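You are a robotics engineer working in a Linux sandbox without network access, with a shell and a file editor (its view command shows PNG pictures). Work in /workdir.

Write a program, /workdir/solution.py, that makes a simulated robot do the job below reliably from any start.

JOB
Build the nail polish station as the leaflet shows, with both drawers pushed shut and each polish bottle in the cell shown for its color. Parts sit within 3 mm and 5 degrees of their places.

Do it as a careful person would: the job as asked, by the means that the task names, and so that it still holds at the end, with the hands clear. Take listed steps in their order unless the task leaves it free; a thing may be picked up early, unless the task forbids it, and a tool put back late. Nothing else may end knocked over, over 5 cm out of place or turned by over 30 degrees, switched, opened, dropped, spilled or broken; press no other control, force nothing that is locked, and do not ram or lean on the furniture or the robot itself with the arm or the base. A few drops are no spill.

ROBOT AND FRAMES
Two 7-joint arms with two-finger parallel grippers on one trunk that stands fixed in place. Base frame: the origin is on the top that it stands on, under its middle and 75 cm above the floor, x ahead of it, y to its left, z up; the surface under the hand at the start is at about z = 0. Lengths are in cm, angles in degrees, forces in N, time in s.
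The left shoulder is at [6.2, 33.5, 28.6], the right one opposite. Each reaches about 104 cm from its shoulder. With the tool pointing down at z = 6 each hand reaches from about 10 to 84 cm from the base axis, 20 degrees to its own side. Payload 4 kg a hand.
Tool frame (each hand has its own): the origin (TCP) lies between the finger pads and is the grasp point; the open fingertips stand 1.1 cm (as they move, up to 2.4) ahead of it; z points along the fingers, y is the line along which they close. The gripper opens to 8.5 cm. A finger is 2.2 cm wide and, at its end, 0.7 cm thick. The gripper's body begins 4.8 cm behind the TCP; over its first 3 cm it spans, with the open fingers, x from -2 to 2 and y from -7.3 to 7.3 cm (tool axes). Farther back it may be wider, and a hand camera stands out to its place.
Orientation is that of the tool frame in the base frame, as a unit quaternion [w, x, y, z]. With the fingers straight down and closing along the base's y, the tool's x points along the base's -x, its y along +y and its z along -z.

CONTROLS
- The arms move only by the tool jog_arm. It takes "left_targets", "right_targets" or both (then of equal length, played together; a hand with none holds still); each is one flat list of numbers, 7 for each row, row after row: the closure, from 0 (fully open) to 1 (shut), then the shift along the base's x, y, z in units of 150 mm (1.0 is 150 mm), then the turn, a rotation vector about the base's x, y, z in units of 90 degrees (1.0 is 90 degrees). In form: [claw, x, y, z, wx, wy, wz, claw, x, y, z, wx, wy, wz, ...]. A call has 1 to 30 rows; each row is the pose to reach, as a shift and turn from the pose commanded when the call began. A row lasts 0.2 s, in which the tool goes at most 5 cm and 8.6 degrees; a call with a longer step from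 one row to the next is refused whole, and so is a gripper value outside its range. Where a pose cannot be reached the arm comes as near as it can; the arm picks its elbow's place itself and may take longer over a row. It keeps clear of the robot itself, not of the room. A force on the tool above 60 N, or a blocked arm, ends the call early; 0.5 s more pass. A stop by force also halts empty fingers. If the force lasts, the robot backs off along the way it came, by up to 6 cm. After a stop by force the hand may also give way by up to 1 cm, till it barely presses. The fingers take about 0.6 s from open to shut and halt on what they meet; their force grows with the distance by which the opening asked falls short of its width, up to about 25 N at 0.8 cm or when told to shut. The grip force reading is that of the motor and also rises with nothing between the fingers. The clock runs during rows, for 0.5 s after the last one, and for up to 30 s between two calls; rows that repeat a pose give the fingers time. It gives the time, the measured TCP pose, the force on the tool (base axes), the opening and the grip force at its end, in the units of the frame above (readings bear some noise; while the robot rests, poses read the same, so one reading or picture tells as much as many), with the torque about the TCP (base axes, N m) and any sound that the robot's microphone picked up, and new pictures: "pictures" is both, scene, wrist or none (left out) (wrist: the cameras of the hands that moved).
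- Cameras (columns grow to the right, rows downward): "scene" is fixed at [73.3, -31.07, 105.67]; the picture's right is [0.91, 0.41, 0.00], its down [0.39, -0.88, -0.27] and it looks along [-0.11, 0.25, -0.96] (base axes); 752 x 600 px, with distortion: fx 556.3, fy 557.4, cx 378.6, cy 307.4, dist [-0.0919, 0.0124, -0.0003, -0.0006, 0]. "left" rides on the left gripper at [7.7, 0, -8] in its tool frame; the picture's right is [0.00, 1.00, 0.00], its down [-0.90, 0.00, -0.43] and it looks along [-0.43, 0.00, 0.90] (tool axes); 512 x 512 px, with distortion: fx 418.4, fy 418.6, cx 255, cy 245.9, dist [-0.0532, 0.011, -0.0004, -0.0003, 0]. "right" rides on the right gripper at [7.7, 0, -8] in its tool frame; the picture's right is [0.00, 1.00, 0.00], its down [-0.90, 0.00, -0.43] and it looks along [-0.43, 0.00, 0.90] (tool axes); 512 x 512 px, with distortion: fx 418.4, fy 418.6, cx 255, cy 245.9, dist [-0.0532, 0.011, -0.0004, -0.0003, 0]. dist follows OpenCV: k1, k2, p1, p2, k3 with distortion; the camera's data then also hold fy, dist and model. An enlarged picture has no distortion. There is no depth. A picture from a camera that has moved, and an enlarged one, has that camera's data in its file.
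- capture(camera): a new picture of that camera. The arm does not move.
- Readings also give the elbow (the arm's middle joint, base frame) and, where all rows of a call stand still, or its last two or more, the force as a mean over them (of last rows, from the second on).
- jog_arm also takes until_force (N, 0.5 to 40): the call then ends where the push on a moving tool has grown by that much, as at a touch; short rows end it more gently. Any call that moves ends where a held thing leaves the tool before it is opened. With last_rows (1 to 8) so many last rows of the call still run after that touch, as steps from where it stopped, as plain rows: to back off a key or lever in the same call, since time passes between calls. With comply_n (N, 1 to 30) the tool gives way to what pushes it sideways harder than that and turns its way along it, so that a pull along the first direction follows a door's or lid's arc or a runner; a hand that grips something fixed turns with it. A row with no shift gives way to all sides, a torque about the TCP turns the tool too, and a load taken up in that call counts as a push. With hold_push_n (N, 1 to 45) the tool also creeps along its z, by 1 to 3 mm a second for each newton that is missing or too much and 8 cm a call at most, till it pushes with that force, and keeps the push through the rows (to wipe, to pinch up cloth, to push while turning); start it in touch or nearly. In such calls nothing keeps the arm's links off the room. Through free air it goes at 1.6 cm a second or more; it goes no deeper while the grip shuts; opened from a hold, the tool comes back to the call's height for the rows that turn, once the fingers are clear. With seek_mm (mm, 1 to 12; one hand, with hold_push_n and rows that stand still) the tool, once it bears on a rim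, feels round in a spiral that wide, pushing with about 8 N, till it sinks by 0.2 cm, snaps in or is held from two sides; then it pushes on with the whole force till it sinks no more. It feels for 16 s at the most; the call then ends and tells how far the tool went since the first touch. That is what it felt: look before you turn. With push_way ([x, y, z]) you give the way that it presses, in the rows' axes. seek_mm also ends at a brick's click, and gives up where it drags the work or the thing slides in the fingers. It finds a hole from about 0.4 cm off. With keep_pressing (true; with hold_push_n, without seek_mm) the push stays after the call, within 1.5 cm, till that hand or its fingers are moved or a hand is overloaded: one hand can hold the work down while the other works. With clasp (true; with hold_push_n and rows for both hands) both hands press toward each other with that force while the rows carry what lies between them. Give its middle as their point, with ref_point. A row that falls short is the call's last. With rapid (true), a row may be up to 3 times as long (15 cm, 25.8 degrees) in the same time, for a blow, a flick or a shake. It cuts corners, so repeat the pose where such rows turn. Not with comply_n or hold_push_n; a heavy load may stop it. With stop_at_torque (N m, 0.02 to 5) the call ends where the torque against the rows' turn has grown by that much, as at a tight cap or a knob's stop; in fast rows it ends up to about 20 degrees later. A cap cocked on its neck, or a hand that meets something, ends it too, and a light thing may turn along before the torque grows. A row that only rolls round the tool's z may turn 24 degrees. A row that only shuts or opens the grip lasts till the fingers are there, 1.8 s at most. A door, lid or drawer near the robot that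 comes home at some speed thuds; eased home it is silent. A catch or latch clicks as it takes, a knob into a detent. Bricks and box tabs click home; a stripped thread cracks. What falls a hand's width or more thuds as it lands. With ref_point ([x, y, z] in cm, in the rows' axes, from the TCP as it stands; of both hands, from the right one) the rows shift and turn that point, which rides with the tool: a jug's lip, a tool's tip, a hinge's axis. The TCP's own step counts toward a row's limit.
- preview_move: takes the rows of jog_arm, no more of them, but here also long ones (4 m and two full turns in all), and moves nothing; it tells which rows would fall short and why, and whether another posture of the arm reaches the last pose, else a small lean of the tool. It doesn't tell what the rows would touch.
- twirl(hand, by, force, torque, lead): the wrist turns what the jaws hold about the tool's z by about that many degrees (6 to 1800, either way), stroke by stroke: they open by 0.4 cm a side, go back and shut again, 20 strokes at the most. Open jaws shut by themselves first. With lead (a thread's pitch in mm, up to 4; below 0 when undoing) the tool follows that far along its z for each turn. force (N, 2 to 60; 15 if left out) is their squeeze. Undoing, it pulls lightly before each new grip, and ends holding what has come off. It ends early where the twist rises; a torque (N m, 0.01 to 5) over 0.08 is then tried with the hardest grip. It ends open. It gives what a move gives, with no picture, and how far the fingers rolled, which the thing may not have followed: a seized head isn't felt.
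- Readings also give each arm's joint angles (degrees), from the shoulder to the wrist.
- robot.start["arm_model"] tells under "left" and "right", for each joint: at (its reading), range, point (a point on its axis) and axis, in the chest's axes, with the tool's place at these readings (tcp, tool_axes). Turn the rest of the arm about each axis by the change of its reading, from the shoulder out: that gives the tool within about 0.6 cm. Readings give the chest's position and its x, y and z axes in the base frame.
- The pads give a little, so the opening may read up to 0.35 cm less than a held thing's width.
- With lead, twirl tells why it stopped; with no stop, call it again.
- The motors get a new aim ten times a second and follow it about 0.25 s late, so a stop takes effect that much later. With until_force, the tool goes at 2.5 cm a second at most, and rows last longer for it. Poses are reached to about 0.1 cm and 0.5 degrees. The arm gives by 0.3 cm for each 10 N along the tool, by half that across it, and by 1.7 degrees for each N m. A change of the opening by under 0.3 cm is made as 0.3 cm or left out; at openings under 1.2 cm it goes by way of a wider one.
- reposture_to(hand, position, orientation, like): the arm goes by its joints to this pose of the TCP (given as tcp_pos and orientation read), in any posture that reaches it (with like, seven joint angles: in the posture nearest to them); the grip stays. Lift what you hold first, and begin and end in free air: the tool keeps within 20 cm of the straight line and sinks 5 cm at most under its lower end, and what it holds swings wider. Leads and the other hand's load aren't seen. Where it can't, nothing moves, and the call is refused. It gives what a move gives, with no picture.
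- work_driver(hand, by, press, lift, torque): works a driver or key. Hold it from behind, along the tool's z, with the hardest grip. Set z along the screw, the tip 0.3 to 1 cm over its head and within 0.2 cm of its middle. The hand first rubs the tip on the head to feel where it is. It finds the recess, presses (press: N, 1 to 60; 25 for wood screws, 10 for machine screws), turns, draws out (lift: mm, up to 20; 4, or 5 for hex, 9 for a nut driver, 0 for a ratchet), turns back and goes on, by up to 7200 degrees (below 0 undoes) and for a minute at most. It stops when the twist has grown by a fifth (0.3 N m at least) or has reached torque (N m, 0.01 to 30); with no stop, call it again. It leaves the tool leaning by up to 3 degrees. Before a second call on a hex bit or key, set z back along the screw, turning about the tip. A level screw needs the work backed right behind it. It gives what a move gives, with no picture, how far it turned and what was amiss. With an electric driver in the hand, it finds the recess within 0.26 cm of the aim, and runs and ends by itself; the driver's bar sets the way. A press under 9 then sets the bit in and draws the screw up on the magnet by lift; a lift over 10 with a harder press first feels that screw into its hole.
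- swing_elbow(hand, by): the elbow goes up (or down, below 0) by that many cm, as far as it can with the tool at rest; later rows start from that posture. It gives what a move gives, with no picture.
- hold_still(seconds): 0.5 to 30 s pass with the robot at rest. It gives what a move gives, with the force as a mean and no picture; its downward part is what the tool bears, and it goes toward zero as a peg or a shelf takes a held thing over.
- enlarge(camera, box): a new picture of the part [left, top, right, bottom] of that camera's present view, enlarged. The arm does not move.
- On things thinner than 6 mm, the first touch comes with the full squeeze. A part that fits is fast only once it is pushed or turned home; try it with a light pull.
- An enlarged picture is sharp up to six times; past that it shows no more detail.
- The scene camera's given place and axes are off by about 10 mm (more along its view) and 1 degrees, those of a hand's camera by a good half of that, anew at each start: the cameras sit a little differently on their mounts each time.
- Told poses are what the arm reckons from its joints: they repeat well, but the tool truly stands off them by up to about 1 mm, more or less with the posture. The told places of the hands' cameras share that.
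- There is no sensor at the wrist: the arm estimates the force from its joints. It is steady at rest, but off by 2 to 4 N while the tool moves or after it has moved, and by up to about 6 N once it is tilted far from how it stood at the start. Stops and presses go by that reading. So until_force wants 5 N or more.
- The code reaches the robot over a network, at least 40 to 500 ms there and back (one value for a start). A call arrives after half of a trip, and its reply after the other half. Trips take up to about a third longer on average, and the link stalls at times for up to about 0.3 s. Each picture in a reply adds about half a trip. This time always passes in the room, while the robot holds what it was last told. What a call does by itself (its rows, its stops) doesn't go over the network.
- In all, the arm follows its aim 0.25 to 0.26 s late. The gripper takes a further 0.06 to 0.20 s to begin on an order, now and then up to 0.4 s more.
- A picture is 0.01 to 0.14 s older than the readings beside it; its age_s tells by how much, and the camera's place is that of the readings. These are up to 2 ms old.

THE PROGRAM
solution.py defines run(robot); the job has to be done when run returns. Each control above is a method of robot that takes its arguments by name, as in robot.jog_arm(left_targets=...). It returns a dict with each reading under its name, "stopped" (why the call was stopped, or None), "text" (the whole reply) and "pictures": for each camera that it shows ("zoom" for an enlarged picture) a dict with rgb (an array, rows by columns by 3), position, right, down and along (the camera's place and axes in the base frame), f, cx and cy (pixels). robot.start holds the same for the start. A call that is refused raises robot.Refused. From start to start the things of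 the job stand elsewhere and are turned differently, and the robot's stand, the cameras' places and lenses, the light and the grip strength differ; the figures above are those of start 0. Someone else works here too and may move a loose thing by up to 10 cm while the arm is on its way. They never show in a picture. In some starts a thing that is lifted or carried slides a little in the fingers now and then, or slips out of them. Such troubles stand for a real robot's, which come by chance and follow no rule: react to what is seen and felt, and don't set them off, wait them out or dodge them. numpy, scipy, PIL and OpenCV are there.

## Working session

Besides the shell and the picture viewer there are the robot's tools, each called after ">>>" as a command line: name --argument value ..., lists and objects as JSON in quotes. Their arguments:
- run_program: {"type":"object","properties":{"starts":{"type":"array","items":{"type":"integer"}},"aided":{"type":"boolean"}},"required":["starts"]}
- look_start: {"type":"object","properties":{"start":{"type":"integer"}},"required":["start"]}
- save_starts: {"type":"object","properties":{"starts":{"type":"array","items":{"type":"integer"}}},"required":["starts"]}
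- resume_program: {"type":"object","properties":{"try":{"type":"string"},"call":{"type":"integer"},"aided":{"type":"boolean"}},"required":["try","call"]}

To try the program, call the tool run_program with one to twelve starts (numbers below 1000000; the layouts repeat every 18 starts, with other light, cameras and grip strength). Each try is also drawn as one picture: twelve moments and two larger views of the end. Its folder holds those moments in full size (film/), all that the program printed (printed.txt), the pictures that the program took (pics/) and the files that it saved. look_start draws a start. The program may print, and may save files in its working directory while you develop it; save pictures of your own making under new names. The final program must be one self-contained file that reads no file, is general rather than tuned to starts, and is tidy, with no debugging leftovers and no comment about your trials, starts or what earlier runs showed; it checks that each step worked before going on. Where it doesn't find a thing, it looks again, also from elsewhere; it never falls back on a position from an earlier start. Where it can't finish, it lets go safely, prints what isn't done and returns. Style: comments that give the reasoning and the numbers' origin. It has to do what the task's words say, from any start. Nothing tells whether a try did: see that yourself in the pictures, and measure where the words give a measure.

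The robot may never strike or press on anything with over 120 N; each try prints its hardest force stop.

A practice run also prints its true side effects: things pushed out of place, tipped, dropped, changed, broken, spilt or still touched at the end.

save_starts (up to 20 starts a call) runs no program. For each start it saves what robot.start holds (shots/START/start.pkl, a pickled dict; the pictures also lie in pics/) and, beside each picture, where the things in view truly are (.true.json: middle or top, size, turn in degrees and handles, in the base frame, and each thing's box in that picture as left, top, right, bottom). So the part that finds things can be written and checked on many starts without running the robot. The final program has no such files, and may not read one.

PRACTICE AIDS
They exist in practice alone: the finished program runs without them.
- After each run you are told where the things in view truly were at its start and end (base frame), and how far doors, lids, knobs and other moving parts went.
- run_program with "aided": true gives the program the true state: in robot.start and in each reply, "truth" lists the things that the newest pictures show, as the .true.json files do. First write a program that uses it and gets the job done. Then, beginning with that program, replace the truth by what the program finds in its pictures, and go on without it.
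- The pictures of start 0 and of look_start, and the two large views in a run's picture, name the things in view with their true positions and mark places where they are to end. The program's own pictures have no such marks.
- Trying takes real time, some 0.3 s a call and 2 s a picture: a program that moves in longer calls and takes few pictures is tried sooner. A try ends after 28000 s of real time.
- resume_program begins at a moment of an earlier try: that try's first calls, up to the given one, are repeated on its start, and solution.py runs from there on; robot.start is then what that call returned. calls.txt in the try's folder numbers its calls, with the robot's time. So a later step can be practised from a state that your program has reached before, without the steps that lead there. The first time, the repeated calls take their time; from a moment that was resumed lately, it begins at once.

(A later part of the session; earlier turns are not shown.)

```bash
cd /workdir && cat src/c_vision.py
```

```text
# --------------------------------------------------------------------------
# Pictures, and fitting the shapes' edges to them.
# --------------------------------------------------------------------------

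class Estimate:
    """A pose that a fit may change: its value, and the belief (mean, spread) it starts from."""

    def __init__(self, pose, spread):
        self.believe(pose, spread)

    def believe(self, pose, spread):
        """spread: standard deviations along and about the pose's own axes."""
        self.pose = pose.copy()
        self.prior = pose.copy()
        self.spread = np.array(spread, float)


class Thing(Estimate):
    """Something on the table. Once it sits in a holder, the two move as one."""

    def __init__(self, name, shape, pose, spread=(1, 1, 0.1, 0.3, 0.3, 3)):
        self.name, self.shape = name, shape
        self.holder, self.riders = None, []
        self.last = pose        # where it was when it got lost
        super().__init__(pose, spread)

    @property
    def pose(self):
        return self.holder.pose @ self.seat if self.holder else self.seat

    @pose.setter
    def pose(self, pose):
        if self.holder:
            self.holder.pose = pose @ inverse(self.seat)
        else:
            self.seat = pose

    def sit_in(self, holder, seat=None):
        """Join a holder, or with None leave it; at the seat given, else without moving."""
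        if seat is None:
            seat = inverse(holder.pose) @ self.pose if holder else self.pose
        if self.holder:
            self.holder.riders.remove(self)
        if holder:
            holder.riders.append(self)
        self.holder, self.seat = holder, seat

    def lose(self):
        self.sit_in(None)
        self.last, self.pose = self.pose, NOWHERE

    @property
    def lost(self):
        return np.array_equal(self.pose, NOWHERE)

    @property
    def middle(self):
        return apply(self.pose, self.shape.middle)

    @property
    def radius(self):
        return np.linalg.norm(self.shape.size) / 2

    @property
    def corners(self):
        return apply(self.pose, list(itertools.product(*zip(self.shape.boxes[:, 0].min(axis=0),
                                                            self.shape.boxes[:, 1].max(axis=0)))))


class View:
    """One picture with its camera. The true camera is the told one times its mount error."""

    def __init__(self, picture, mount, cast=1.0):
        self.rgb = picture['rgb']
        self.smooth = cv2.GaussianBlur(self.rgb.astype(np.float32), (0, 0), 0.7)
        axes = np.stack([picture['right'], picture['down'], picture['along']], axis=1)
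        self.told = make_pose(picture['position'], axes)
        self.mount, self.cast = mount, cast
        self.focal = np.array([picture['f'], picture.get('fy', picture['f'])])
        self.centre = np.array([picture['cx'], picture['cy']])
        self.dist = picture.get('dist', np.zeros(5))
        self.size = np.array(self.rgb.shape[1::-1])
        self.blockers = []      # (pose, boxes) of what may stand in the way, such as fingers

    @property
    def pose(self):
        return self.told @ self.mount.pose

    def pixels(self, local):
        """Pixels of points given in the camera's frame (OpenCV's lens model)."""
        flat = local[..., :2] / np.maximum(local[..., 2:], 1e-3)
        flat = np.clip(flat, -1.5, 1.5)     # far outside the picture the model folds back
        x, y = flat[..., 0], flat[..., 1]
        k1, k2, p1, p2, _ = self.dist
        r2 = x * x + y * y
        radial = 1 + k1 * r2 + k2 * r2 * r2
        bent = np.stack([x * radial + 2 * p1 * x * y + p2 * (r2 + 2 * x * x),
                         y * radial + p1 * (r2 + 2 * y * y) + 2 * p2 * x * y], axis=-1)
        return bent * self.focal + self.centre

    def project(self, points):
        return self.pixels(apply(inverse(self.pose), points))

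    def on_plane(self, pixel, height):
        """The point at that height which shows at the pixel."""
        ray = np.r_[(pixel - self.centre) / self.focal, 1.0]
        for _ in range(5):      # undoes the lens's distortion
            ray[:2] += (pixel - self.pixels(ray)) / self.focal
        ray = self.pose[:3, :3] @ ray
        return self.pose[:3, 3] + ray * (height - self.pose[2, 3]) / min(ray[2], -0.05)

    def inside(self, pixels, margin=0.0):
        return np.all((pixels >= margin) & (pixels <= self.size - 1 - margin), axis=-1)

    def colours(self, pixels):
        """The picture's colours at an array of pixels, interpolated."""
        flat = pixels.reshape(-1, 2).astype(np.float32)
        if not len(flat):
            return np.zeros(pixels.shape[:-1] + (3,), np.float32)
        rows = np.resize(flat, (len(flat) // 1024 + 1, 1024, 2))    # remap limits a map's sides
        found = cv2.remap(self.smooth, rows, None, cv2.INTER_LINEAR, borderMode=cv2.BORDER_REPLICATE)
        return found.reshape(-1, 3)[:len(flat)].reshape(pixels.shape[:-1] + (3,))


def hidden(points, eye, pose, boxes, grow=0.0):
    """Which points have one of the boxes, placed by pose, between them and the eye."""
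    if not len(boxes) or not len(points):
        return np.zeros(len(points), bool)
    back = inverse(pose)
    start = apply(back, points)[:, None]
    end = apply(back, eye)
    if (np.any(np.maximum(start.max(axis=(0, 1)), end) < boxes[:, 0].min(axis=0) - grow)
            or np.any(np.minimum(start.min(axis=(0, 1)), end) > boxes[:, 1].max(axis=0) + grow)):
        return np.zeros(len(points), bool)      # all lines of sight pass on one side
    way = end - start
    way[np.abs(way) < 1e-9] = 1e-9
    a, b = (boxes[:, 0] - grow - start) / way, (boxes[:, 1] + grow - start) / way
    enter, leave = np.minimum(a, b).max(axis=2), np.maximum(a, b).min(axis=2)
    return np.any((leave > np.maximum(enter, 0)) & (enter < 1), axis=1)


def seen_edges(view, thing, others):
    """The visible edge points of the thing and its riders: own frame, pixels, normals there, polarity."""
    to_camera = inverse(view.pose) @ thing.pose
    own, normals, polarity = thing.shape.outline(view, to_camera)
    pixels = view.pixels(apply(to_camera, own))
    keep = view.inside(pixels, 4)
    points, eye = apply(thing.pose, own), view.pose[:3, 3]
    screens = [(other.pose, other.shape.boxes) for other in others if other is not thing] + view.blockers
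    for pose, boxes in screens:
        # Grown by 1 mm: an edge right beside something else's is easily confused with it.
        keep[keep] = ~hidden(points[keep], eye, pose, boxes, 0.1)
    found = [(own[keep], pixels[keep], normals[keep], polarity[keep])]
    for rider in thing.riders:
        own, *rest = seen_edges(view, rider, others)
        found.append((apply(rider.seat, own), *rest))
    return [np.concatenate(column) for column in zip(*found)]


def find_edges(view, pixels, normals, polarity, reach):
    """Offset along each normal to the best edge within reach pixels, and that edge's contrast."""
    steps = np.arange(-np.ceil(reach) - 2, np.ceil(reach) + 2.1, 0.5)
    across = np.stack([-normals[:, 1], normals[:, 0]], axis=1)
    line = pixels[:, None] + normals[:, None] * steps[:, None]
    profile = sum(view.colours(line + k * across[:, None]) for k in (-1.5, 0, 1.5)) / 3
    slope = profile[:, 2:] - profile[:, :-2]
    contrast = np.linalg.norm(slope, axis=2) / np.sqrt(3)
    # Where the model knows which side is darker, edges of the other sense are all but ruled out.
    contrast *= 1 - 0.85 * np.maximum(np.sign(slope.mean(axis=2)) * polarity[:, None], 0)
    left, mid, right = contrast[:, :-2], contrast[:, 1:-1], contrast[:, 2:]
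    steps = steps[2:-2]
    # The root keeps a strong edge farther off from outbidding a clear one nearby.
    merit = np.sqrt(mid) * np.exp(-0.5 * (steps / (0.6 * reach)) ** 2) * ((mid >= left) & (mid > right))
    best = merit.argmax(axis=1)
    rows = np.arange(len(best))
    a, b, c = left[rows, best], mid[rows, best], right[rows, best]
    fine = np.clip(0.5 * (a - c) / np.minimum(a - 2 * b + c, -1e-6), -1, 1)
    return steps[best] + 0.5 * fine, np.where(merit[rows, best] > 0, b, 0.0)


MIN_CONTRAST = 2.5      # grey levels per pixel; the cameras' grain stays under it once smoothed


def fit(pairs, free, others=(), reaches=(0.4, 0.25, 0.15, 0.08, 0.06)):
    """Move the free estimates (things, mounts) till the edges of the (view, thing) pairs match.

    Each round looks for edges within the next of the reaches (cm at the thing), then solves a
    robust least-squares problem that includes the estimates' priors.
    """
    column = {id(item): 6 * i for i, item in enumerate(free)}
    per_degree = np.r_[np.ones(3), np.full(3, np.pi / 180)]
    for reach in reaches:
        matches = []
        for view, thing in pairs:
            own, pixels, normals, polarity = seen_edges(view, thing, others)
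            if len(own) < 3:
                continue
            depth = np.median(apply(inverse(view.pose) @ thing.pose, own)[:, 2])
            span = np.clip(reach * view.focal[0] / depth, 2.0, 40.0)
            offsets, contrast = find_edges(view, pixels, normals, polarity, span)
            trust = np.clip((contrast - MIN_CONTRAST) / (2 * MIN_CONTRAST), 0, 1)
            # Errors along one edge are alike, so points count for less than their number.
            noise = np.hypot(1.0, 0.04 * view.focal[0] / depth)
            matches.append((view, thing, own, normals, pixels + normals * offsets[:, None],
                            trust / noise ** 2, max(0.3 * span, 0.6)))
        for _ in range(4):
            hessian, gradient = np.zeros((6 * len(free),) * 2), np.zeros(6 * len(free))
            for item in free:
                i = column[id(item)]
                hessian[i:i + 6, i:i + 6] = np.diag(item.spread ** -2)
                gradient[i:i + 6] = to_vector(inverse(item.pose) @ item.prior) / item.spread ** 2
            for view, thing, own, normals, targets, weight, scale in matches:
                to_camera = inverse(view.pose) @ thing.pose
                local = apply(to_camera, own)
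                miss = np.sum((targets - view.pixels(local)) * normals, axis=1)
                # How the miss changes as a point moves in the camera's frame.
                pull = normals * view.focal / local[:, 2:]
                pull = np.c_[pull, -np.sum(pull * local[:, :2], axis=1) / local[:, 2]]
                jacobian = np.zeros((len(own), 6 * len(free)))
                if id(thing) in column:
                    turned = pull @ to_camera[:3, :3]
                    i = column[id(thing)]
                    jacobian[:, i:i + 6] = np.c_[turned, np.cross(own, turned)] * per_degree
                if id(view.mount) in column:
                    i = column[id(view.mount)]
                    jacobian[:, i:i + 6] = -np.c_[pull, np.cross(local, pull)] * per_degree
                weighted = jacobian.T * (weight / (1 + (miss / scale) ** 2) ** 2)
                hessian += weighted @ jacobian
                gradient += weighted @ miss
            change = np.linalg.solve(hessian, gradient)
            for item in free:
                i = column[id(item)]
                item.pose = item.pose @ from_vector(change[i:i + 6])
    covariance = np.linalg.inv(hessian)
    for item in free:
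        i = column[id(item)]
        item.doubt = np.sqrt(np.diag(covariance)[i:i + 6])


def moves(**ranges):
    """All combinations of small moves, given as x=(limit, step) and so on; rx, ry, rz are turns."""
    lines = [np.arange(-round(ranges[key][0] / ranges[key][1]), round(ranges[key][0] / ranges[key][1]) + 1)
             * ranges[key][1] if key in ranges else [0.0] for key in ('x', 'y', 'z', 'rx', 'ry', 'rz')]
    grid = np.array(list(itertools.product(*lines)))
    poses = np.tile(np.eye(4), (len(grid), 1, 1))
    poses[:, :3, 3] = grid[:, :3]
    poses[:, :3, :3] = Rotation.from_rotvec(grid[:, 3:], degrees=True).as_matrix()
    return poses


def search(views, thing, tries, blur, others=()):
    """Put the thing at the best of its pose times each of the tries; blur is their spacing in cm.

    A fit only finds edges near where it starts, and thin parts have a wrong edge close by.
    """
    total = np.zeros(len(tries))
    for view in views:
        own, _, normals, polarity = seen_edges(view, thing, others)
        if len(own) < 3:
            continue
        some = slice(None, None, len(own) // 120 + 1)
        to_camera = inverse(view.pose) @ thing.pose
        span = normals[some] * max(1.0, 0.7 * blur * view.focal[0] / np.median(apply(to_camera, own)[:, 2]))
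        for first in range(0, len(tries), 1000):    # in batches, to spare memory
            batch = to_camera @ tries[first:first + 1000]
            pixels = view.pixels(own[some] @ batch[:, :3, :3].transpose(0, 2, 1) + batch[:, None, :3, 3])
            step = view.colours(pixels + span) - view.colours(pixels - span)
            contrast = np.linalg.norm(step, axis=2) / np.sqrt(3)
            wrong_way = np.maximum(np.sign(step.mean(axis=2)) * polarity[some], 0)
            total[first:first + 1000] += np.sum(contrast / (contrast + 12) * (1 - 1.3 * wrong_way) * view.inside(pixels), axis=1)
    # Of tries that do equally well, the smallest wins.
    size = np.linalg.norm(tries[:, :3, 3], axis=1) + 5 * np.linalg.norm(tries[:, :3, :3] - np.eye(3), axis=(1, 2))
    thing.pose = thing.pose @ tries[np.argmax(total - 0.03 * np.abs(total).max() * size / (size.max() + 1e-9))]


def support(view, thing, others=(), within=0.06):
    """The share of the thing's visible edge points that lie on an edge, and their number."""
    own, pixels, normals, polarity = seen_edges(view, thing, others)
    if len(own) < 3:
        return 0.0, 0
    depth = np.median(apply(inverse(view.pose) @ thing.pose, own)[:, 2])
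    span = max(within * view.focal[0] / depth, 1.0)
    offsets, contrast = find_edges(view, pixels, normals, polarity, 2 * span)
    return float(np.mean((np.abs(offsets) < span) & (contrast > MIN_CONTRAST))), len(own)


def track(views, thing, searches, others, beside=()):
    """Fit a thing that may have moved: from where it was, then from the best of each (tries, blur).

    The first view is the measure of the others, whose cameras may shift a little to agree with it.
    The things beside it have been fitted already, and are kept in step with those cameras.
    """
    pairs = list(itertools.product(views, (thing, *beside)))
    free = [thing, *beside] + [view.mount for view in views[1:]]
    starts, best = [item.pose for item in free], (-np.inf, 0.0, None)
    for rank, wider in enumerate([None, *searches]):
        if rank > 1 and best[1] > 0.8:      # a right fit has 85 % or more, a wrong one under 70
            break
        for item, pose in zip(free, starts):
            item.pose = pose
        if wider:
            search(views, thing, *wider, others)
        thing.believe(thing.pose, thing.spread)
        fit(pairs, free, others, (0.3, 0.2, 0.12, 0.08, 0.06))
        shares, counts = np.array([support(view, thing, others, 0.08) for view in views]).T
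        score = counts @ (shares - 0.4 - 0.02 * rank)
        if score > best[0]:
            best = score, shares @ counts / max(counts.sum(), 1), [item.pose for item in free]
    for item, pose in zip(free, best[2]):
        item.pose = pose
    thing.believe(thing.pose, thing.spread)
    return best[1]
```

```bash
cd /workdir && cat src/d_arm.py src/e_room.py
```

```text
# --------------------------------------------------------------------------
# The arms: reach, outline and motion.
# --------------------------------------------------------------------------

FULL_GAP = 8.52
DOWN = turn('y', 180)       # fingers straight down, closing along y
CAMERA = shift(7.68, 0, -8.02) @ turn('z', 90) @ turn('x', -25.46)     # in the tool frame


def fingertip(gap):
    """How far the fingertips stand ahead of the TCP: the fingers swing on an arc."""
    return float(np.interp(gap, (0, 1.7, 4.3, 6.5, FULL_GAP), (2.42, 2.4, 2.2, 1.8, 1.1)))


@functools.lru_cache
def finger_boxes(gap):
    """Pads, fingers and their links as a staircase of boxes, measured in side views."""
    half, tip = gap / 2, fingertip(gap)
    knee, top = half + 3.5, 6.5 + 0.11 * gap
    steps = [(1.1, half, half + 0.65, tip - 3.75, tip), (1.1, half, half + 1.35, tip - 3.9, tip - 0.7),
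             (1.5, half, half + 2.4, tip - 4.4, tip - 3.75), (1.6, half, knee, tip - 5.5, tip - 4.3),
             (2.0, half / 2, (2 * knee + top) / 3, tip - 7, tip - 5.5),
             (2.0, 0, (knee + 2 * top) / 3, tip - 8.5, min(tip - 7, -4.8)), (2.0, 0, top, -10, tip - 8.5)]
    return Shape([[(-x, x), sorted((side * y0, side * y1)), (z0, z1)]
                  for x, y0, y1, z0, z1 in steps for side in (-1, 1)]).boxes


# The gripper's body, the box opposite the camera, the camera, and the arm's own camera housing.
HAND_BOXES = Shape([[(-3.8, 3.8), (-4, 4), (-22, -10)], [(-5.8, -3), (-1.8, 1.8), (-12.3, -8.1)],
                    [(3.5, 9.9), (-1.8, 1.8), (-12.5, -8.3)], [(3, 8.2), (-5.2, 5.2), (-18, -13.5)]]).boxes


def open_pads():
    """The edges of the open pads that a hand's own camera sees: their pale sides, and their rubber faces."""
    shape = Shape([], spacing=0.08)
    for side in (-1, 1):
        for x, y, outward, polarity in ((1.1, 4.39, -1, 1), (1.1, 4.91, 1, 1), (-1.1, FULL_GAP / 2, -1, -1)):
            shape.edge((x, side * y, -2.3), (x, side * y, -0.3), (0, side * outward, 0), polarity)
        shape.edge((1.1, side * 4.39, -2.65), (1.1, side * 4.91, -2.65), (0, 0, -1), 1)
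    shape.spacing = 0.02    # the rounded tips are short, but nothing else shows the camera's twist so well
    for side in (-1, 1):
        shape.edge((0.93, side * 4.33, 0.94), (0.93, side * 4.91, 0.94), (0, 0, 1))
    return shape


OPEN_PADS = open_pads()
LINK_RADIUS = 5.0       # the arm's links are 9.2 cm thick


def box_points(boxes, spacing):
    """Points on the boxes' faces."""
    clouds = []
    for low, high in boxes:
        lines = [np.linspace(a, b, int(np.ceil((b - a) / spacing)) + 1) for a, b in zip(low, high)]
        grid = np.stack(np.meshgrid(*lines), axis=-1).reshape(-1, 3)
        clouds.append(grid[np.any((grid == low) | (grid == high), axis=1)])
    return np.concatenate(clouds)


def box_distance(points, pose, boxes):
    """Distance of each point from the nearest of the boxes; below 0 inside one."""
    local = apply(inverse(pose), points)[..., None, :]
    out = np.maximum(boxes[:, 0] - local, local - boxes[:, 1])
    return (np.linalg.norm(np.maximum(out, 0), axis=-1) + np.minimum(out.max(axis=-1), 0)).min(axis=-1)


class Trouble(Exception):
    """A step didn't go as planned. The message says how."""


class Chain:
    """Forward and inverse kinematics of one arm, for many poses at once."""

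    def __init__(self, model, chest):
        self.rest = np.array(model['at'])
        self.limits = np.array(model['range'])
        self.points = apply(chest, model['point'])
        self.axes = np.array(model['axis']) @ chest[:3, :3].T
        self.tool = chest @ make_pose(model['tcp'], np.array(model['tool_axes']).T)
        self.shoulder = self.points[1]
        self.wrist_back = np.linalg.norm(self.points[5] - self.tool[:3, 3])

    def forward(self, joints):
        """Tool poses, and the joints' places and axes, for rows of joint angles."""
        joints = np.atleast_2d(joints)
        frame = np.tile(np.eye(4), (len(joints), 1, 1))
        points, axes = np.zeros((2, len(joints), 7, 3))
        for i, (point, axis) in enumerate(zip(self.points, self.axes)):
            points[:, i] = frame[:, :3, :3] @ point + frame[:, :3, 3]
            axes[:, i] = frame[:, :3, :3] @ axis
            link = np.tile(np.eye(4), (len(joints), 1, 1))
            link[:, :3, :3] = Rotation.from_rotvec(np.outer(joints[:, i] - self.rest[i], axis),
                                                   degrees=True).as_matrix()
            link[:, :3, 3] = point - link[:, :3, :3] @ point
            frame = frame @ link
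        return frame @ self.tool, points, axes

    def solve(self, targets, near=None):
        """Elbow-up joint angles for the tool poses, and the degrees each has to spare (< 0: none)."""
        targets = np.array(targets).reshape(-1, 4, 4)
        if near is None:
            reach = targets[:, :3, 3] - self.wrist_back * targets[:, :3, 2] - self.shoulder
            joints = np.tile([0.0, 35, 0, 85, 0, 60, 0], (len(targets), 1))
            joints[:, 0] = np.degrees(np.arctan2(reach[:, 1], reach[:, 0])) * self.axes[0, 2]
            tool, _, axes = self.forward(joints)    # roll the last joint as near as it gets
            joints[:, 6] = np.degrees(np.arctan2(
                np.sum(np.cross(tool[:, :3, 1], targets[:, :3, 1]) * axes[:, 6], axis=1),
                np.sum(tool[:, :3, 1] * targets[:, :3, 1], axis=1)))
        else:
            joints = np.array(np.broadcast_to(near, (len(targets), 7)), float)
        lever = 30.0    # cm of shift that count as much as a radian of turn
        for _ in range(24):
            tool, points, axes = self.forward(joints)
            spin = Rotation.from_matrix(targets[:, :3, :3] @ tool[:, :3, :3].transpose(0, 2, 1))
            miss = np.c_[(targets[:, :3, 3] - tool[:, :3, 3]) / lever, spin.as_rotvec()]
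            jacobian = np.concatenate([np.cross(axes, tool[:, None, :3, 3] - points) / lever, axes], axis=2)
            solver = jacobian @ np.linalg.inv(jacobian.transpose(0, 2, 1) @ jacobian + 1e-3 * np.eye(6))
            # The spare freedom untwists the upper arm and the forearm, which keeps the elbow up.
            wish = -np.radians(joints) * [0, 0, 0.3, 0, 0.1, 0, 0]
            left = miss - np.einsum('nji,nj->ni', jacobian, wish)
            change = np.degrees(wish + np.einsum('nji,ni->nj', solver, left))
            joints += change / np.maximum(1, np.abs(change).max(axis=1, keepdims=True) / 25)
        if near is None:
            joints = (joints + 180) % 360 - 180
        spare = np.minimum(joints - self.limits[:, 0], self.limits[:, 1] - joints)
        spare[:, 3] = np.minimum(spare[:, 3], joints[:, 3] - 12)    # a stretched elbow follows badly
        return joints, np.where(np.linalg.norm(miss, axis=1) < 0.01, spare.min(axis=1), -1.0)

    def spheres(self, joints):
        """Centres of spheres along the links, from the foot to the wrist, for rows of joint angles."""
        _, points, _ = self.forward(joints)
        corners = points[:, [0, 1, 3, 5, 6]]
        corners[:, 0, 2] = LINK_RADIUS
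        corners[:, 4] = (2 * corners[:, 4] + corners[:, 3]) / 3
        share = np.linspace(0, 1, 7)[1:, None]
        return np.concatenate([corners[:, :1]] + [a[:, None] + share * (b - a)[:, None] for a, b in
                              zip(corners.transpose(1, 0, 2), corners.transpose(1, 0, 2)[1:])], axis=1)


class Hand:
    """One arm with its gripper and camera."""

    def __init__(self, link, name):
        self.link, self.name = link, name
        start = link.readings
        chest = make_pose(start['chest position'], np.array(start['chest axes']).T)
        self.chain = Chain(start['arm_model'][name], chest)
        self.side = 1 if name == 'left' else -1
        self.mount = Estimate(np.eye(4), (0.6, 0.6, 0.6, 0.6, 0.6, 0.6))
        self.posture, self.bent = np.zeros(7), self.mount
        self.cast = np.ones(3)
        self.closure = 0.0
        self.offset = np.zeros(6)
        self.aimed = self.told  # the pose last commanded
        self.held = None        # the thing in the fingers
        self.grip = None        # how it was taken
        self.slip = None        # how it has slid between the pads since
        self.in_hand = None     # its pose in the tool frame

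    def reading(self, name):
        return np.array(self.link.readings[f'{self.name}_{name}'])

    @property
    def joints(self):
        return self.reading('joint angles')

    @property
    def gap(self):
        return float(self.reading('finger_gap'))

    @property
    def told(self):
        w, x, y, z = self.reading('orientation')
        return make_pose(self.reading('tcp_pos'), Rotation.from_quat([x, y, z, w]).as_matrix())

    @property
    def tool(self):
        """The tool's pose in the frame that the camera measures things in."""
        return stepped(self.told, self.offset)

    def picture(self, box=None):
        # Each posture bends the arm a little differently, so each has its own copy of the mount.
        if np.abs(self.joints - self.posture).max() > 0.3:
            self.posture, self.bent = self.joints, self.mount
        self.bent = Estimate(self.bent.pose, [0.15] * 3 + [0.2] * 3)
        view = self.link.picture(self.name, self.bent, self.cast, box)
        # The told camera and the told tool disagree by a millimetre or two, slowly varying with
        # the posture. Steering by the camera's account cancels that against what it sees.
        self.offset = step_between(self.told, view.told @ inverse(CAMERA))
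        return view

    def rows(self, steps, **options):
        """Play rows of (shift, turn) from the present aim. Returns why it stopped, or None."""
        flat = [float(value) for six in steps for value in (self.closure, *six[:3] / 15, *six[3:] / 90)]
        stopped = self.link.call('jog_arm', **{f'{self.name}_targets': flat}, **options)['stopped']
        return self.note_aim(stepped(self.aimed, steps[-1]), stopped)

    def note_aim(self, aim, stopped):
        # The tool scatters by 0.3 mm about its aim, so the aim is the steadier one to step from.
        distance, angle = apart(aim, self.told)
        self.aimed = self.told if stopped or distance > 0.7 or angle > 3 else aim
        return stopped

    def nudge(self, six, pace=3.0, **options):
        """Go straight by a shift and a turn, pace cm (or 2.5 times as many degrees) a row."""
        six = np.r_[six, np.zeros(6 - len(six))]
        count = int(max(1, np.ceil(np.linalg.norm(six[:3]) / pace),
                        np.ceil(np.linalg.norm(six[3:]) / min(2.5 * pace, 8))))
        for first in range(0, count, 30):
            stopped = self.rows([six * (k + 1) / count for k in range(min(30, count - first))], **options)
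            if stopped:
                return stopped
        return None

    def line(self, target, pace=3.0, **options):
        return self.nudge(step_between(stepped(self.aimed, self.offset), target), pace, **options)

    def glide(self, poses, **options):
        """Go through up to 30 poses, a row each."""
        return self.rows([step_between(stepped(self.aimed, self.offset), pose) for pose in poses], **options)

    def swing(self, target, joints):
        """Go by the joints to a pose, in the posture given."""
        aim = stepped(target, -self.offset)
        x, y, z, w = Rotation.from_matrix(aim[:3, :3]).as_quat()
        try:
            reply = self.link.call('reposture_to', hand=self.name, position=aim[:3, 3].tolist(),
                                   orientation=[float(w), float(x), float(y), float(z)],
                                   like=[float(angle) for angle in joints])
            return self.note_aim(aim, reply['stopped'])
        except Trouble:
            # The arc has been checked for room, so it can be gone in straight pieces, feeling the way.
            TRACE('refused', None, [], self.joints, joints)  # DEV
            arc = np.linspace(self.joints, joints, int(np.abs(joints - self.joints).max() / 15) + 2)
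            for pose in [*self.chain.forward(arc)[0][1:-1], target]:
                if stopped := self.line(pose, until_force=20):
                    return stopped
            return None

    def set_gap(self, gap):
        self.closure = float(np.clip(1 - gap / FULL_GAP, 0, 1))
        self.rows([np.zeros(6)] * 2)


class Link:
    """The robot's calls, with the newest of all readings."""

    def __init__(self, robot):
        self.robot = robot
        self.readings = dict(robot.start)

    def call(self, name, **arguments):
        try:
            reply = getattr(self.robot, name)(**arguments)
        except self.robot.Refused as refusal:
            raise Trouble(f'the robot refused {name}: {refusal}') from refusal
        self.readings.update(reply)
        return reply

    def picture(self, camera, mount, cast, box=None):
        if box is None:
            return View(self.call('capture', camera=camera)['pictures'][camera], mount, cast)
        reply = self.call('enlarge', camera=camera, box=[int(round(value)) for value in box])
        return View(reply['pictures']['zoom'], mount, cast)


# --------------------------------------------------------------------------
# Keeping clear: of the things on the table, and of the other arm.
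# --------------------------------------------------------------------------

class NoGrip(Trouble):
    """A thing can't be moved along any of these ways, as things stand."""

    def __init__(self, thing, ways):
        super().__init__(f'no grip on the {thing.name} suits both where it is and where it goes')
        self.thing, self.ways = thing, ways


@functools.lru_cache
def hand_points(gap, spacing):
    """Points on the hand, and the extra room that each wants: the body more than the fingers."""
    points = np.r_[box_points(finger_boxes(gap), spacing), box_points(HAND_BOXES, 2.5 * spacing)]
    return points, np.interp(points[:, 2], (-9, -3), (0.6, 0.0))


class Body:
    """An arm with its hand and load, in one posture or in a row of them, as points with radii."""

    def __init__(self, hand, joints, tools=None, gap=None, load=None):
        joints = np.atleast_2d(joints)
        self.tools = hand.chain.forward(joints)[0] if tools is None else np.reshape(tools, (-1, 4, 4))
        self.links = hand.chain.spheres(joints)
        self.gap = round(hand.gap if gap is None else gap, 1)
        self.load = load    # (shape, its pose in the tool frame)

    def points(self, spacing, first_link=0):
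        own, radii = hand_points(self.gap, spacing)
        if self.load:
            carried = apply(self.load[1], box_points(self.load[0].boxes, 1.5 * spacing))
            own, radii = np.r_[own, carried], np.r_[radii, np.zeros(len(carried))]
        placed = own @ self.tools[:, :3, :3].transpose(0, 2, 1) + self.tools[:, None, :3, 3]
        links = self.links[:, first_link:]
        radii = np.r_[radii, np.full(links.shape[1], LINK_RADIUS + 1)]
        return np.concatenate([placed, links], axis=1).reshape(-1, 3), np.tile(radii, len(links))

    def from_things(self, things, spacing=0.6):
        """The least room to the table and to the things, in cm; anything over 4 counts as 4."""
        points, radii = self.points(spacing, first_link=10)     # from near the elbow: the shoulder stays put
        least = min(4.0, (points[:, 2] - radii).min())
        for thing in things:
            near = np.linalg.norm(points - thing.middle, axis=1) < thing.radius + radii + least
            if near.any():
                least = min(least, (box_distance(points[near], thing.pose, thing.shape.boxes) - radii[near]).min())
        return least

    def from_body(self, other):
        (mine, my_radii), (theirs, their_radii) = self.points(4.0), other.points(4.0)
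        return (cdist(mine, theirs) - my_radii[:, None] - their_radii).min()


ARMS_APART = 3.0    # cm between the two arms' models; the robot stops an arm that comes too near
SPARE = 4.0         # degrees to keep from a joint's limit


class Room:
    """The things on the table and the two hands, which it moves about without touching anything."""

    def __init__(self, robot):
        self.link = Link(robot)
        self.hands = [Hand(self.link, name) for name in ('left', 'right')]
        post = Shape([[around(0, 11), around(0, 11), (0, 32)]])
        self.trunk = [Thing('mast', Shape([[around(0, 13), around(0, 13), (0, 110)]]), np.eye(4))]
        self.trunk += [Thing('arm foot', post, shift(*hand.chain.shoulder[:2])) for hand in self.hands]
        self.things = list(self.trunk)

    def other(self, hand):
        return self.hands[hand is self.hands[0]]

    def body(self, hand, joints=None, tools=None):
        """The arm as it is now, or with its present opening and load in other postures."""
        load = hand.held and (hand.held.shape, hand.in_hand)
        return Body(hand, hand.joints if joints is None else joints, tools, load=load)

    def hand_with(self, thing):
        return next((hand for hand in self.hands if hand.held is thing), None)

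    def standing(self, *but):
        """The things that no hand holds."""
        return [thing for thing in self.things if thing not in but and not self.hand_with(thing)]

    def route(self, hand, target):
        """A clear way to target: straight up, over by the joints, straight down. None if there is none."""
        here, things, other = hand.tool, self.standing(), self.body(self.other(hand))
        (last,), (spare,) = hand.chain.solve(target)
        if spare < 0:
            return None
        # A hand that is already closer to something than the margins allow must still get away.
        now = self.body(hand)
        margin, berth = min(0.3, now.from_things(things, 1.2) - 0.2), min(1.5, now.from_body(other) - 1)

        def leg(low, joints, height):
            """The top of the climb from a pose, drawn in toward the shoulder as reach demands."""
            if height <= low[2, 3]:
                return low, joints
            inward = unit(hand.chain.shoulder[:2] - low[:2, 3])
            for drawn in (0, 6, 12, -8):
                poses = between(low, shift(*drawn * inward, height - low[2, 3]) @ low, 2.5)
                path, spares = hand.chain.solve(poses, joints)
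                body = self.body(hand, path[1:], poses[1:])
                if spares[1:].min() > 0 and body.from_things(things, 1.2) > margin and body.from_body(other) > berth:
                    return poses[-1], path[-1]
            return None, None

        def clear(first, second):
            """Whether a swing has room. The robot keeps clear of its trunk by itself, so that needs less."""
            path = np.linspace(first, second, int(np.abs(second - first).max() / 3) + 2)
            body = self.body(hand, path)
            if body.from_body(other) < berth:
                return False
            return (body.from_things([thing for thing in things if thing not in self.trunk], 1.5) > 2.0
                    and body.from_things(self.trunk, 4) > -0.5)

        climbs = []
        for height in (0, 14, 20, 26, 33, 40, 48):
            (out, first), (over, second) = leg(here, hand.joints, height), leg(target, last, height)
            if out is not None and over is not None:
                climbs.append((out, over, first, second))
                if clear(first, second):
                    return out, over, [first, second]
        # Failing that, by way of an upright hand high up, out in front of the shoulder.
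        vias, spares = hand.chain.solve([shift(*hand.chain.shoulder[:2]) @ turn('z', heading) @ shift(reach, 0, 38)
                                         @ turn('z', 180) @ DOWN for heading in (0, -40, 40) for reach in (45, 30)])
        for (out, over, first, second), via in itertools.product(climbs, vias[spares > SPARE]):
            via = np.r_[via[:6], (first[6] + second[6]) / 2]
            if clear(first, via) and clear(via, second):
                return out, over, [first, via, second]
        return None

    def travel(self, hand, target):
        """Take the hand to a pose in free air. The other arm makes way if it has to."""
        way = self.route(hand, target)
        other = self.other(hand)
        if way is None and not other.held and not self.parked(other):
            self.park(other)
            way = self.route(hand, target)
        if way is None:
            raise Trouble(f'there is no clear way for the {hand.name} hand')
        out, over, corners = way
        stopped = None
        if apart(hand.tool, out)[0] > 0.5:
            stopped = hand.line(out)
        # In pieces of 60 degrees at the shoulder, the arc stays within what one call allows.
        postures = np.concatenate([np.linspace(first, second, int(abs(second[0] - first[0]) / 60) + 2)[1:]
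                                   for first, second in zip(corners, corners[1:])])
        for pose, joints in zip([*hand.chain.forward(postures)[0][:-1], over], postures):
            stopped = stopped or hand.swing(pose, joints)
        if not stopped and apart(over, target)[0] > 0.1:
            stopped = hand.line(target)
        if stopped:
            raise Trouble(f'the {hand.name} arm was stopped: {stopped}')

    @staticmethod
    def rest(hand):
        """Beside its own shoulder, where the arm hides nothing of the table from the scene camera."""
        return shift(26, 46 * hand.side, 38) @ turn('z', 180) @ DOWN

    def parked(self, hand):
        return apart(hand.tool, self.rest(hand))[0] < 3

    def park(self, hand):
        if not self.parked(hand):
            self.travel(hand, self.rest(hand))
```

```bash
cd /workdir && cat src/f_look.py src/g_find.py
```

```text
# --------------------------------------------------------------------------
# Aiming the cameras.
# --------------------------------------------------------------------------

def camera_on(point, azimuth, elevation, distance, roll=0):
    """The tool pose whose camera looks down at point, heading along azimuth."""
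    camera = (turn('z', azimuth) @ turn('y', elevation - 90) @ turn('z', roll)
              @ turn('y', 25.46) @ DOWN @ CAMERA)
    # The point is to show a little above the picture's middle, clear of the fingers.
    camera[:3, 3] = point - distance * camera[:3, :3] @ unit((0, -0.1, 1))
    return camera @ inverse(CAMERA)


def frame_on(view, points):
    """The square of a view's pixels that holds the points, for an enlarged picture."""
    pixels = np.clip(view.project(points), 0, view.size)
    low, high = pixels.min(axis=0), pixels.max(axis=0)
    side = np.clip(1.15 * (high - low).max() + 16, view.size.min() / 5, view.size.min())
    corner = np.clip((low + high - side) / 2, 0, view.size - side)
    return [*corner, *(corner + side)]


class Looker(Room):
    """A room with cameras: the scene camera (hand None), and one on each hand."""

    def __init__(self, robot):
        super().__init__(robot)
        self.scene_mount = Estimate(np.eye(4), (1, 1, 2, 1, 1, 1))
        self.scene_cast = np.ones(3)
        mounts = {'scene': self.scene_mount, **{hand.name: hand.mount for hand in self.hands}}
        self.lenses = {name: View(robot.start['pictures'][name], mount) for name, mount in mounts.items()}

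    def picture(self, hand=None, box=None):
        """A picture that knows where the robot itself is in the way."""
        if hand:
            view = hand.picture(box)
        else:
            mount = Estimate(self.scene_mount.pose, (0.3, 0.3, 0.3, 0.15, 0.15, 0.3))
            view = self.link.picture('scene', mount, self.scene_cast, box)
        for arm in self.hands:
            view.blockers.append((arm.tool, finger_boxes(round(arm.gap, 1))))
            if arm is not hand:
                links = arm.chain.spheres(arm.joints)[0]
                view.blockers += [(arm.tool, HAND_BOXES),
                                  (np.eye(4), np.stack([links - LINK_RADIUS, links + LINK_RADIUS], axis=1))]
        return view

    def close_up(self, hand, points):
        """A picture of the points, enlarged where that gains anything."""
        lens = self.lenses[hand.name if hand else 'scene']
        if hand:
            lens.told = hand.tool @ CAMERA
        box = frame_on(lens, points)
        return self.picture(hand, box if box[2] - box[0] < 0.8 * lens.size.min() else None)

    def viewpoints(self, hand, points, elevations, distances, busy=(), merit=None, ignore=()):
        """Tool poses from which the hand's camera sees the points, the best first.

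        busy are postures that the other arm will take meanwhile; the last of them blocks the view.
        merit rates a camera's place beyond what it sees of the points.
        """
        centre = (points.min(axis=0) + points.max(axis=0)) / 2
        poses = [camera_on(centre, azimuth, elevation, distance, roll) for azimuth in range(0, 360, 20)
                 for elevation in elevations for distance in distances for roll in (0, 90, 180, 270)]
        ray = apply(inverse(hand.tool @ CAMERA), centre)
        if ray[2] < max(distances) + 5 and np.all(np.abs(ray[:2] / ray[2] + (0, 0.1)) < 0.2):
            poses.append(hand.tool)     # it may do to stay
        joints, spare = hand.chain.solve(poses)
        screens = [(thing.pose, thing.shape.boxes) for thing in self.standing(*ignore)
                   if np.linalg.norm(thing.middle - centre) < thing.radius + max(distances)]
        screens += [(body.tools[-1], np.r_[finger_boxes(body.gap), HAND_BOXES]) for body in busy[-1:]]
        scores, seen = np.full(len(poses), -np.inf), {}
        for i in np.flatnonzero(spare > SPARE):
            eye = (poses[i] @ CAMERA)[:3, 3]
            place = tuple(np.round(eye / 4))
            if place not in seen:
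                seen[place] = 1 - np.any([hidden(points, eye, *screen) for screen in screens], axis=0).mean()
            way = np.abs(joints[i] - hand.joints).max()
            scores[i] = (seen[place] + (merit(eye) if merit else 0) + min(spare[i], 20) / 200
                         - way / 1000 + 0.1 * (way < 3))
        for i in np.argsort(-scores)[:np.isfinite(scores).sum()]:
            body = self.body(hand, joints[i], poses[i]) if hand.held else Body(hand, joints[i], poses[i], FULL_GAP)
            if (all(body.from_body(other) > ARMS_APART for other in busy)
                    and body.from_things(self.standing(), 1.5) > 3):
                yield poses[i]

    def go_and_see(self, hand, viewpoints):
        """Take the hand to the first of the viewpoints that it has a way to. False if there is none."""
        for pose in itertools.islice(viewpoints, 6):
            if apart(hand.tool, pose)[0] > 0.5:
                if not self.route(hand, pose):
                    continue
                self.travel(hand, pose)
            if hand.closure and not hand.held:      # open fingers hide less
                hand.set_gap(FULL_GAP)
            return True
        return False


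# --------------------------------------------------------------------------
# Finding things anywhere in a picture.
# --------------------------------------------------------------------------

def sweep(view, shape, heights, cell, lift=0.0, count=6):
    """The upright poses, lift above the table, at which the shape's level edges fit best.

    The picture is laid flat at each of the edges' heights and turned step by step. The edges
    then run along rows and columns, and a correlation scores all places at once.
    """
    half = int(65 / cell)
    grid = np.stack(np.meshgrid(*[np.arange(-half, half + 1) * cell] * 2), axis=-1)
    size = int(np.abs(shape.points[:, :2]).max() / cell) + 1
    best = []
    for yaw in np.arange(0, 90, 3):
        frame = shift(47, 0, lift) @ turn('z', yaw)
        scores = np.zeros((4,) + grid.shape[:2], np.float32)
        for height in heights:
            pixels = view.project(apply(frame, np.dstack([grid, np.full(grid.shape[:2], height)])))
            flat = np.log(view.colours(pixels) + 8)
            steps = [np.roll(flat, -1, axis) - np.roll(flat, 1, axis) for axis in (1, 0)]
            seen = view.inside(pixels, 3)
            rise = [np.tanh(step.mean(axis=2) / 0.2) * seen for step in steps]
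            change = [np.tanh(np.linalg.norm(step, axis=2) / 0.4) * seen for step in steps]
            level = (np.abs(shape.along[:, 2]) < 0.9) & (np.abs(shape.points[:, 2] - height) < cell)
            for quarter in range(4):
                spin = turn('z', 90 * quarter)
                spots = np.round(apply(spin, shape.points[level])[:, 1::-1] / cell).astype(int) + size
                outward, polarity = apply(spin, shape.outward[level]).round(), np.sign(shape.polarity[level])
                # An edge of known sense scores by its sign; any other by running the right way.
                for channel, weights in ((rise[0], -outward[:, 0] * polarity), (rise[1], -outward[:, 1] * polarity),
                                         (change[0] - change[1], np.where(outward[:, 0], 1, -1) * (polarity == 0))):
                    if np.any(weights):
                        kernel = np.zeros((2 * size + 1,) * 2, np.float32)
                        np.add.at(kernel, tuple(spots.T), weights)
                        scores[quarter] += cv2.filter2D(channel, -1, kernel, borderType=cv2.BORDER_CONSTANT)
        for quarter, score in enumerate(scores):
            for _ in range(3):
                _, peak, _, (column, row) = cv2.minMaxLoc(score)
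                best.append((peak, frame @ shift(*grid[row, column]) @ turn('z', 90 * quarter)))
                cv2.circle(score, (column, row), int(4 / cell), 0, -1)
    poses = []
    for _, pose in sorted(best, key=lambda entry: -entry[0]):
        if len(poses) < count and all(np.any(np.array(apart(pose, kept)) > (3, 20)) for kept in poses):
            poses.append(pose)
    return poses


def colour_cast(view):
    """Gains that make white things white. The table, a pale green, is the greenest large area."""
    green = np.log(view.smooth + 4) @ (-0.5, 1, -0.5)
    table = np.median(view.smooth[green > np.percentile(green, 85)], axis=0)
    return table[1] / table * (0.98, 1.0, 0.93)


# Range of hue and least saturation, measured on the bottles in dim and in overexposed pictures.
# Bamboo has orange's hue or nearly, but is paler.
COLOURS = {'red': (348, 370, 0.42), 'orange': (13, 30, 0.57), 'yellow': (41, 68, 0.42), 'green': (85, 150, 0.27),
           'teal': (160, 200, 0.33), 'blue': (205, 238, 0.36), 'purple': (243, 284, 0.24), 'pink': (287, 346, 0.16)}


def coloured(view, colour):
    """A mask of the pixels that have the colour."""
    # The cameras flatten what is nearly too bright, which would turn orange yellow and pink purple.
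    bright = view.smooth + 1.2 * np.maximum(view.smooth - 220, 0)
    hue, saturation, value = cv2.split(cv2.cvtColor(np.float32(bright * view.cast), cv2.COLOR_RGB2HSV))
    low, high, least = COLOURS[colour]
    return ((hue - low) % 360 < high - low) & (saturation > least) & (value > 40)


def brass(view, drawer):
    """How much of the knob's place, for a drawer at that pose, has the colour of brass."""
    red, green, blue = (view.colours(view.project(apply(drawer, box_about((0, -5.9, 2.0), 0.4, 5)))) * view.cast + 10).T
    # Greener than bamboo, which may stand right beside it.
    return np.mean((green > 1.35 * blue) & (red > green) & (red < 1.35 * green))


def cover(view, things):
    """A mask of the pixels that lie within the outlines of the things' boxes."""
    mask = np.zeros(view.rgb.shape[:2], np.uint8)
    for thing in things:
        points = apply(inverse(view.pose) @ thing.pose, box_points(thing.shape.boxes, 3))
        points = points[np.abs(points[:, :2]).max(axis=1) < 1.5 * points[:, 2]]     # in front of the lens
        if len(points):
            cv2.fillConvexPoly(mask, cv2.convexHull(view.pixels(points).astype(np.int32)), 1)
    return mask > 0


def strange(view, things):
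    """For each pixel: 1 if it shows bamboo or white plastic that none of the things explains, -1 if bare ground.

    Both are told from the ground they lie on, rack, mat or table, by being lighter or warmer than it.
    """
    logs = np.log(view.smooth * view.cast + 4)
    light, warmth = logs.mean(axis=2), logs[..., 0] - logs[..., 2]
    slabs = cover(view, [thing for thing in things if thing.shape in (RACK, MAT)])
    green = np.uint8((logs @ (-0.5, 1, -0.5) > 0.025) & (logs[..., 1] > logs[..., 0]))
    green = cv2.morphologyEx(green, cv2.MORPH_OPEN, np.ones((5, 5))) > 0
    ground = np.zeros(slabs.shape, np.uint8)    # the floor beyond the table is brown too, and says nothing
    if np.any(green | slabs):
        cv2.fillConvexPoly(ground, cv2.convexHull(cv2.findNonZero(np.uint8(green | slabs))), 1)
    marks = np.zeros(slabs.shape, np.float32)
    for region, sample, lighter in ((slabs, slabs, 0.35), ((ground > 0) & ~slabs, green & ~slabs, 0.17)):
        if sample.any():
            odd = (light > np.median(light[sample]) + lighter) | (warmth > np.median(warmth[sample]) + 0.3)
            marks[region] = np.where(odd & ~(green & slabs), 1, -1)[region]
    known = cover(view, [thing for thing in things if thing.shape not in (RACK, MAT)])
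    marks[(cv2.dilate(np.uint8(known), np.ones((5, 5))) > 0) & (marks > 0)] = 0
    return marks


def match_patches(views, marks, shape, spot):
    """The pose near the spot, any way up, at which the shape covers most marked and least bare pixels.

    Thousands of poses are tried; the best are kept and scattered ever more narrowly.
    """
    chance, count, size = np.random.default_rng(0), 3000, shape.size
    inside = np.array(list(itertools.product(np.linspace(-0.46, 0.46, 13), (0.0,), np.linspace(-0.44, 0.44, 7)))) * size
    inside[:, 1] = 0.45 * size[1] * (-1) ** np.arange(len(inside))
    marks = [cv2.GaussianBlur(each, (0, 0), 2) for each in marks]
    places = spot + chance.uniform(-1, 1, (count, 3)) * (3, 3, 1.5)
    spins = Rotation.from_quat(chance.normal(size=(count, 4)))
    for spread in np.geomspace(1, 0.04, 14):
        axes, scores = spins.as_matrix(), np.zeros(count)
        for view, each in zip(views, marks):
            pixels = np.float32(view.project(inside @ axes.transpose(0, 2, 1) + places[:, None]))
            sight = np.einsum('ni,nij->nj', unit(view.pose[:3, 3] - places), axes)
            scores += np.abs(sight) @ (size.prod() / size) * cv2.remap(each, pixels, None, cv2.INTER_LINEAR).mean(axis=1)
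        best = np.argsort(-scores)[np.arange(count) % 100]
        pose = make_pose(places[best[0]], axes[best[0]]) @ shift(*-shape.middle)
        places = places[best] + chance.normal(0, spread, (count, 3))
        spins = spins[best] * Rotation.from_rotvec(chance.normal(0, 15 * spread, (count, 3)), degrees=True)
    return pose


def upturned(shape):
    """A plate's pose, in its own frame, when turned over onto its top edge."""
    return shift(0, 0, shape.size[2]) @ turn('x', 180)


BOTTLE_RADIUS = 1.7


def lying(x, y, floor, heading):
    """The pose of a bottle that lies with its flask at (x, y), the cap toward heading."""
    return shift(x, y, floor + BOTTLE_RADIUS) @ turn('z', heading) @ turn('y', 90) @ shift(0, 0, -2)


def spot_bottle(view, colour, floor_at, allowed):
    """The standing and the lying pose that overlap a patch of the colour best, as (share, pose)."""
    per_cm = view.focal[0] * max(-view.pose[2, 2], 0.5) / (view.pose[2, 3] - 2.5)
    scale = min(1.0, 9 / per_cm)    # 9 pixels to the cm are enough
    per_cm *= scale
    patches = cv2.resize(np.float32(coloured(view, colour) & allowed), None, fx=scale, fy=scale,
                         interpolation=cv2.INTER_AREA)
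    # Closing fills the holes that lettering and highlights leave.
    patches = cv2.morphologyEx(patches, cv2.MORPH_CLOSE, np.ones((2 * int(0.4 * per_cm) + 1,) * 2))
    peaks = cv2.blur(patches, (int(2.5 * per_cm),) * 2) - cv2.blur(patches, (int(9 * per_cm),) * 2)
    border, play, best = int(9 * per_cm), int(2.5 * per_cm), [(0.0, None)] * 2
    patches = cv2.copyMakeBorder(patches, *[border] * 4, cv2.BORDER_CONSTANT)
    for _ in range(4):
        _, peak, _, (column, row) = cv2.minMaxLoc(peaks)
        if peak < 0.15:
            break
        cv2.circle(peaks, (column, row), int(4 * per_cm), 0, -1)
        pixel = (np.array([column, row]) + 0.5) / scale - 0.5
        x, y, _ = view.on_plane(pixel, 2.5)
        floor, window = floor_at(x, y), patches[row:row + 2 * border, column:column + 2 * border]
        for pose in [shift(x, y, floor)] + [lying(x, y, floor, heading) for heading in range(0, 360, 15)]:
            inside = np.zeros((2 * (border - play),) * 2, np.float32)
            for _, pixels in BOTTLE.hulls(view, inverse(view.pose) @ pose):
                cv2.fillConvexPoly(inside, np.int32(16 * ((pixels - pixel) * scale + border - play)), 1, shift=4)
            _, shared, _, spot = cv2.minMaxLoc(cv2.matchTemplate(window, inside, cv2.TM_CCORR))
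            overlap = shared / (inside.sum() + window.sum() - shared)
            kind = int(lean_of(pose) > 45)
            if overlap > best[kind][0]:
                moved = view.on_plane(pixel + np.subtract(spot, play) / scale, 2.5) - (x, y, 2.5)
                best[kind] = overlap, shift(*moved) @ pose
    return best
```

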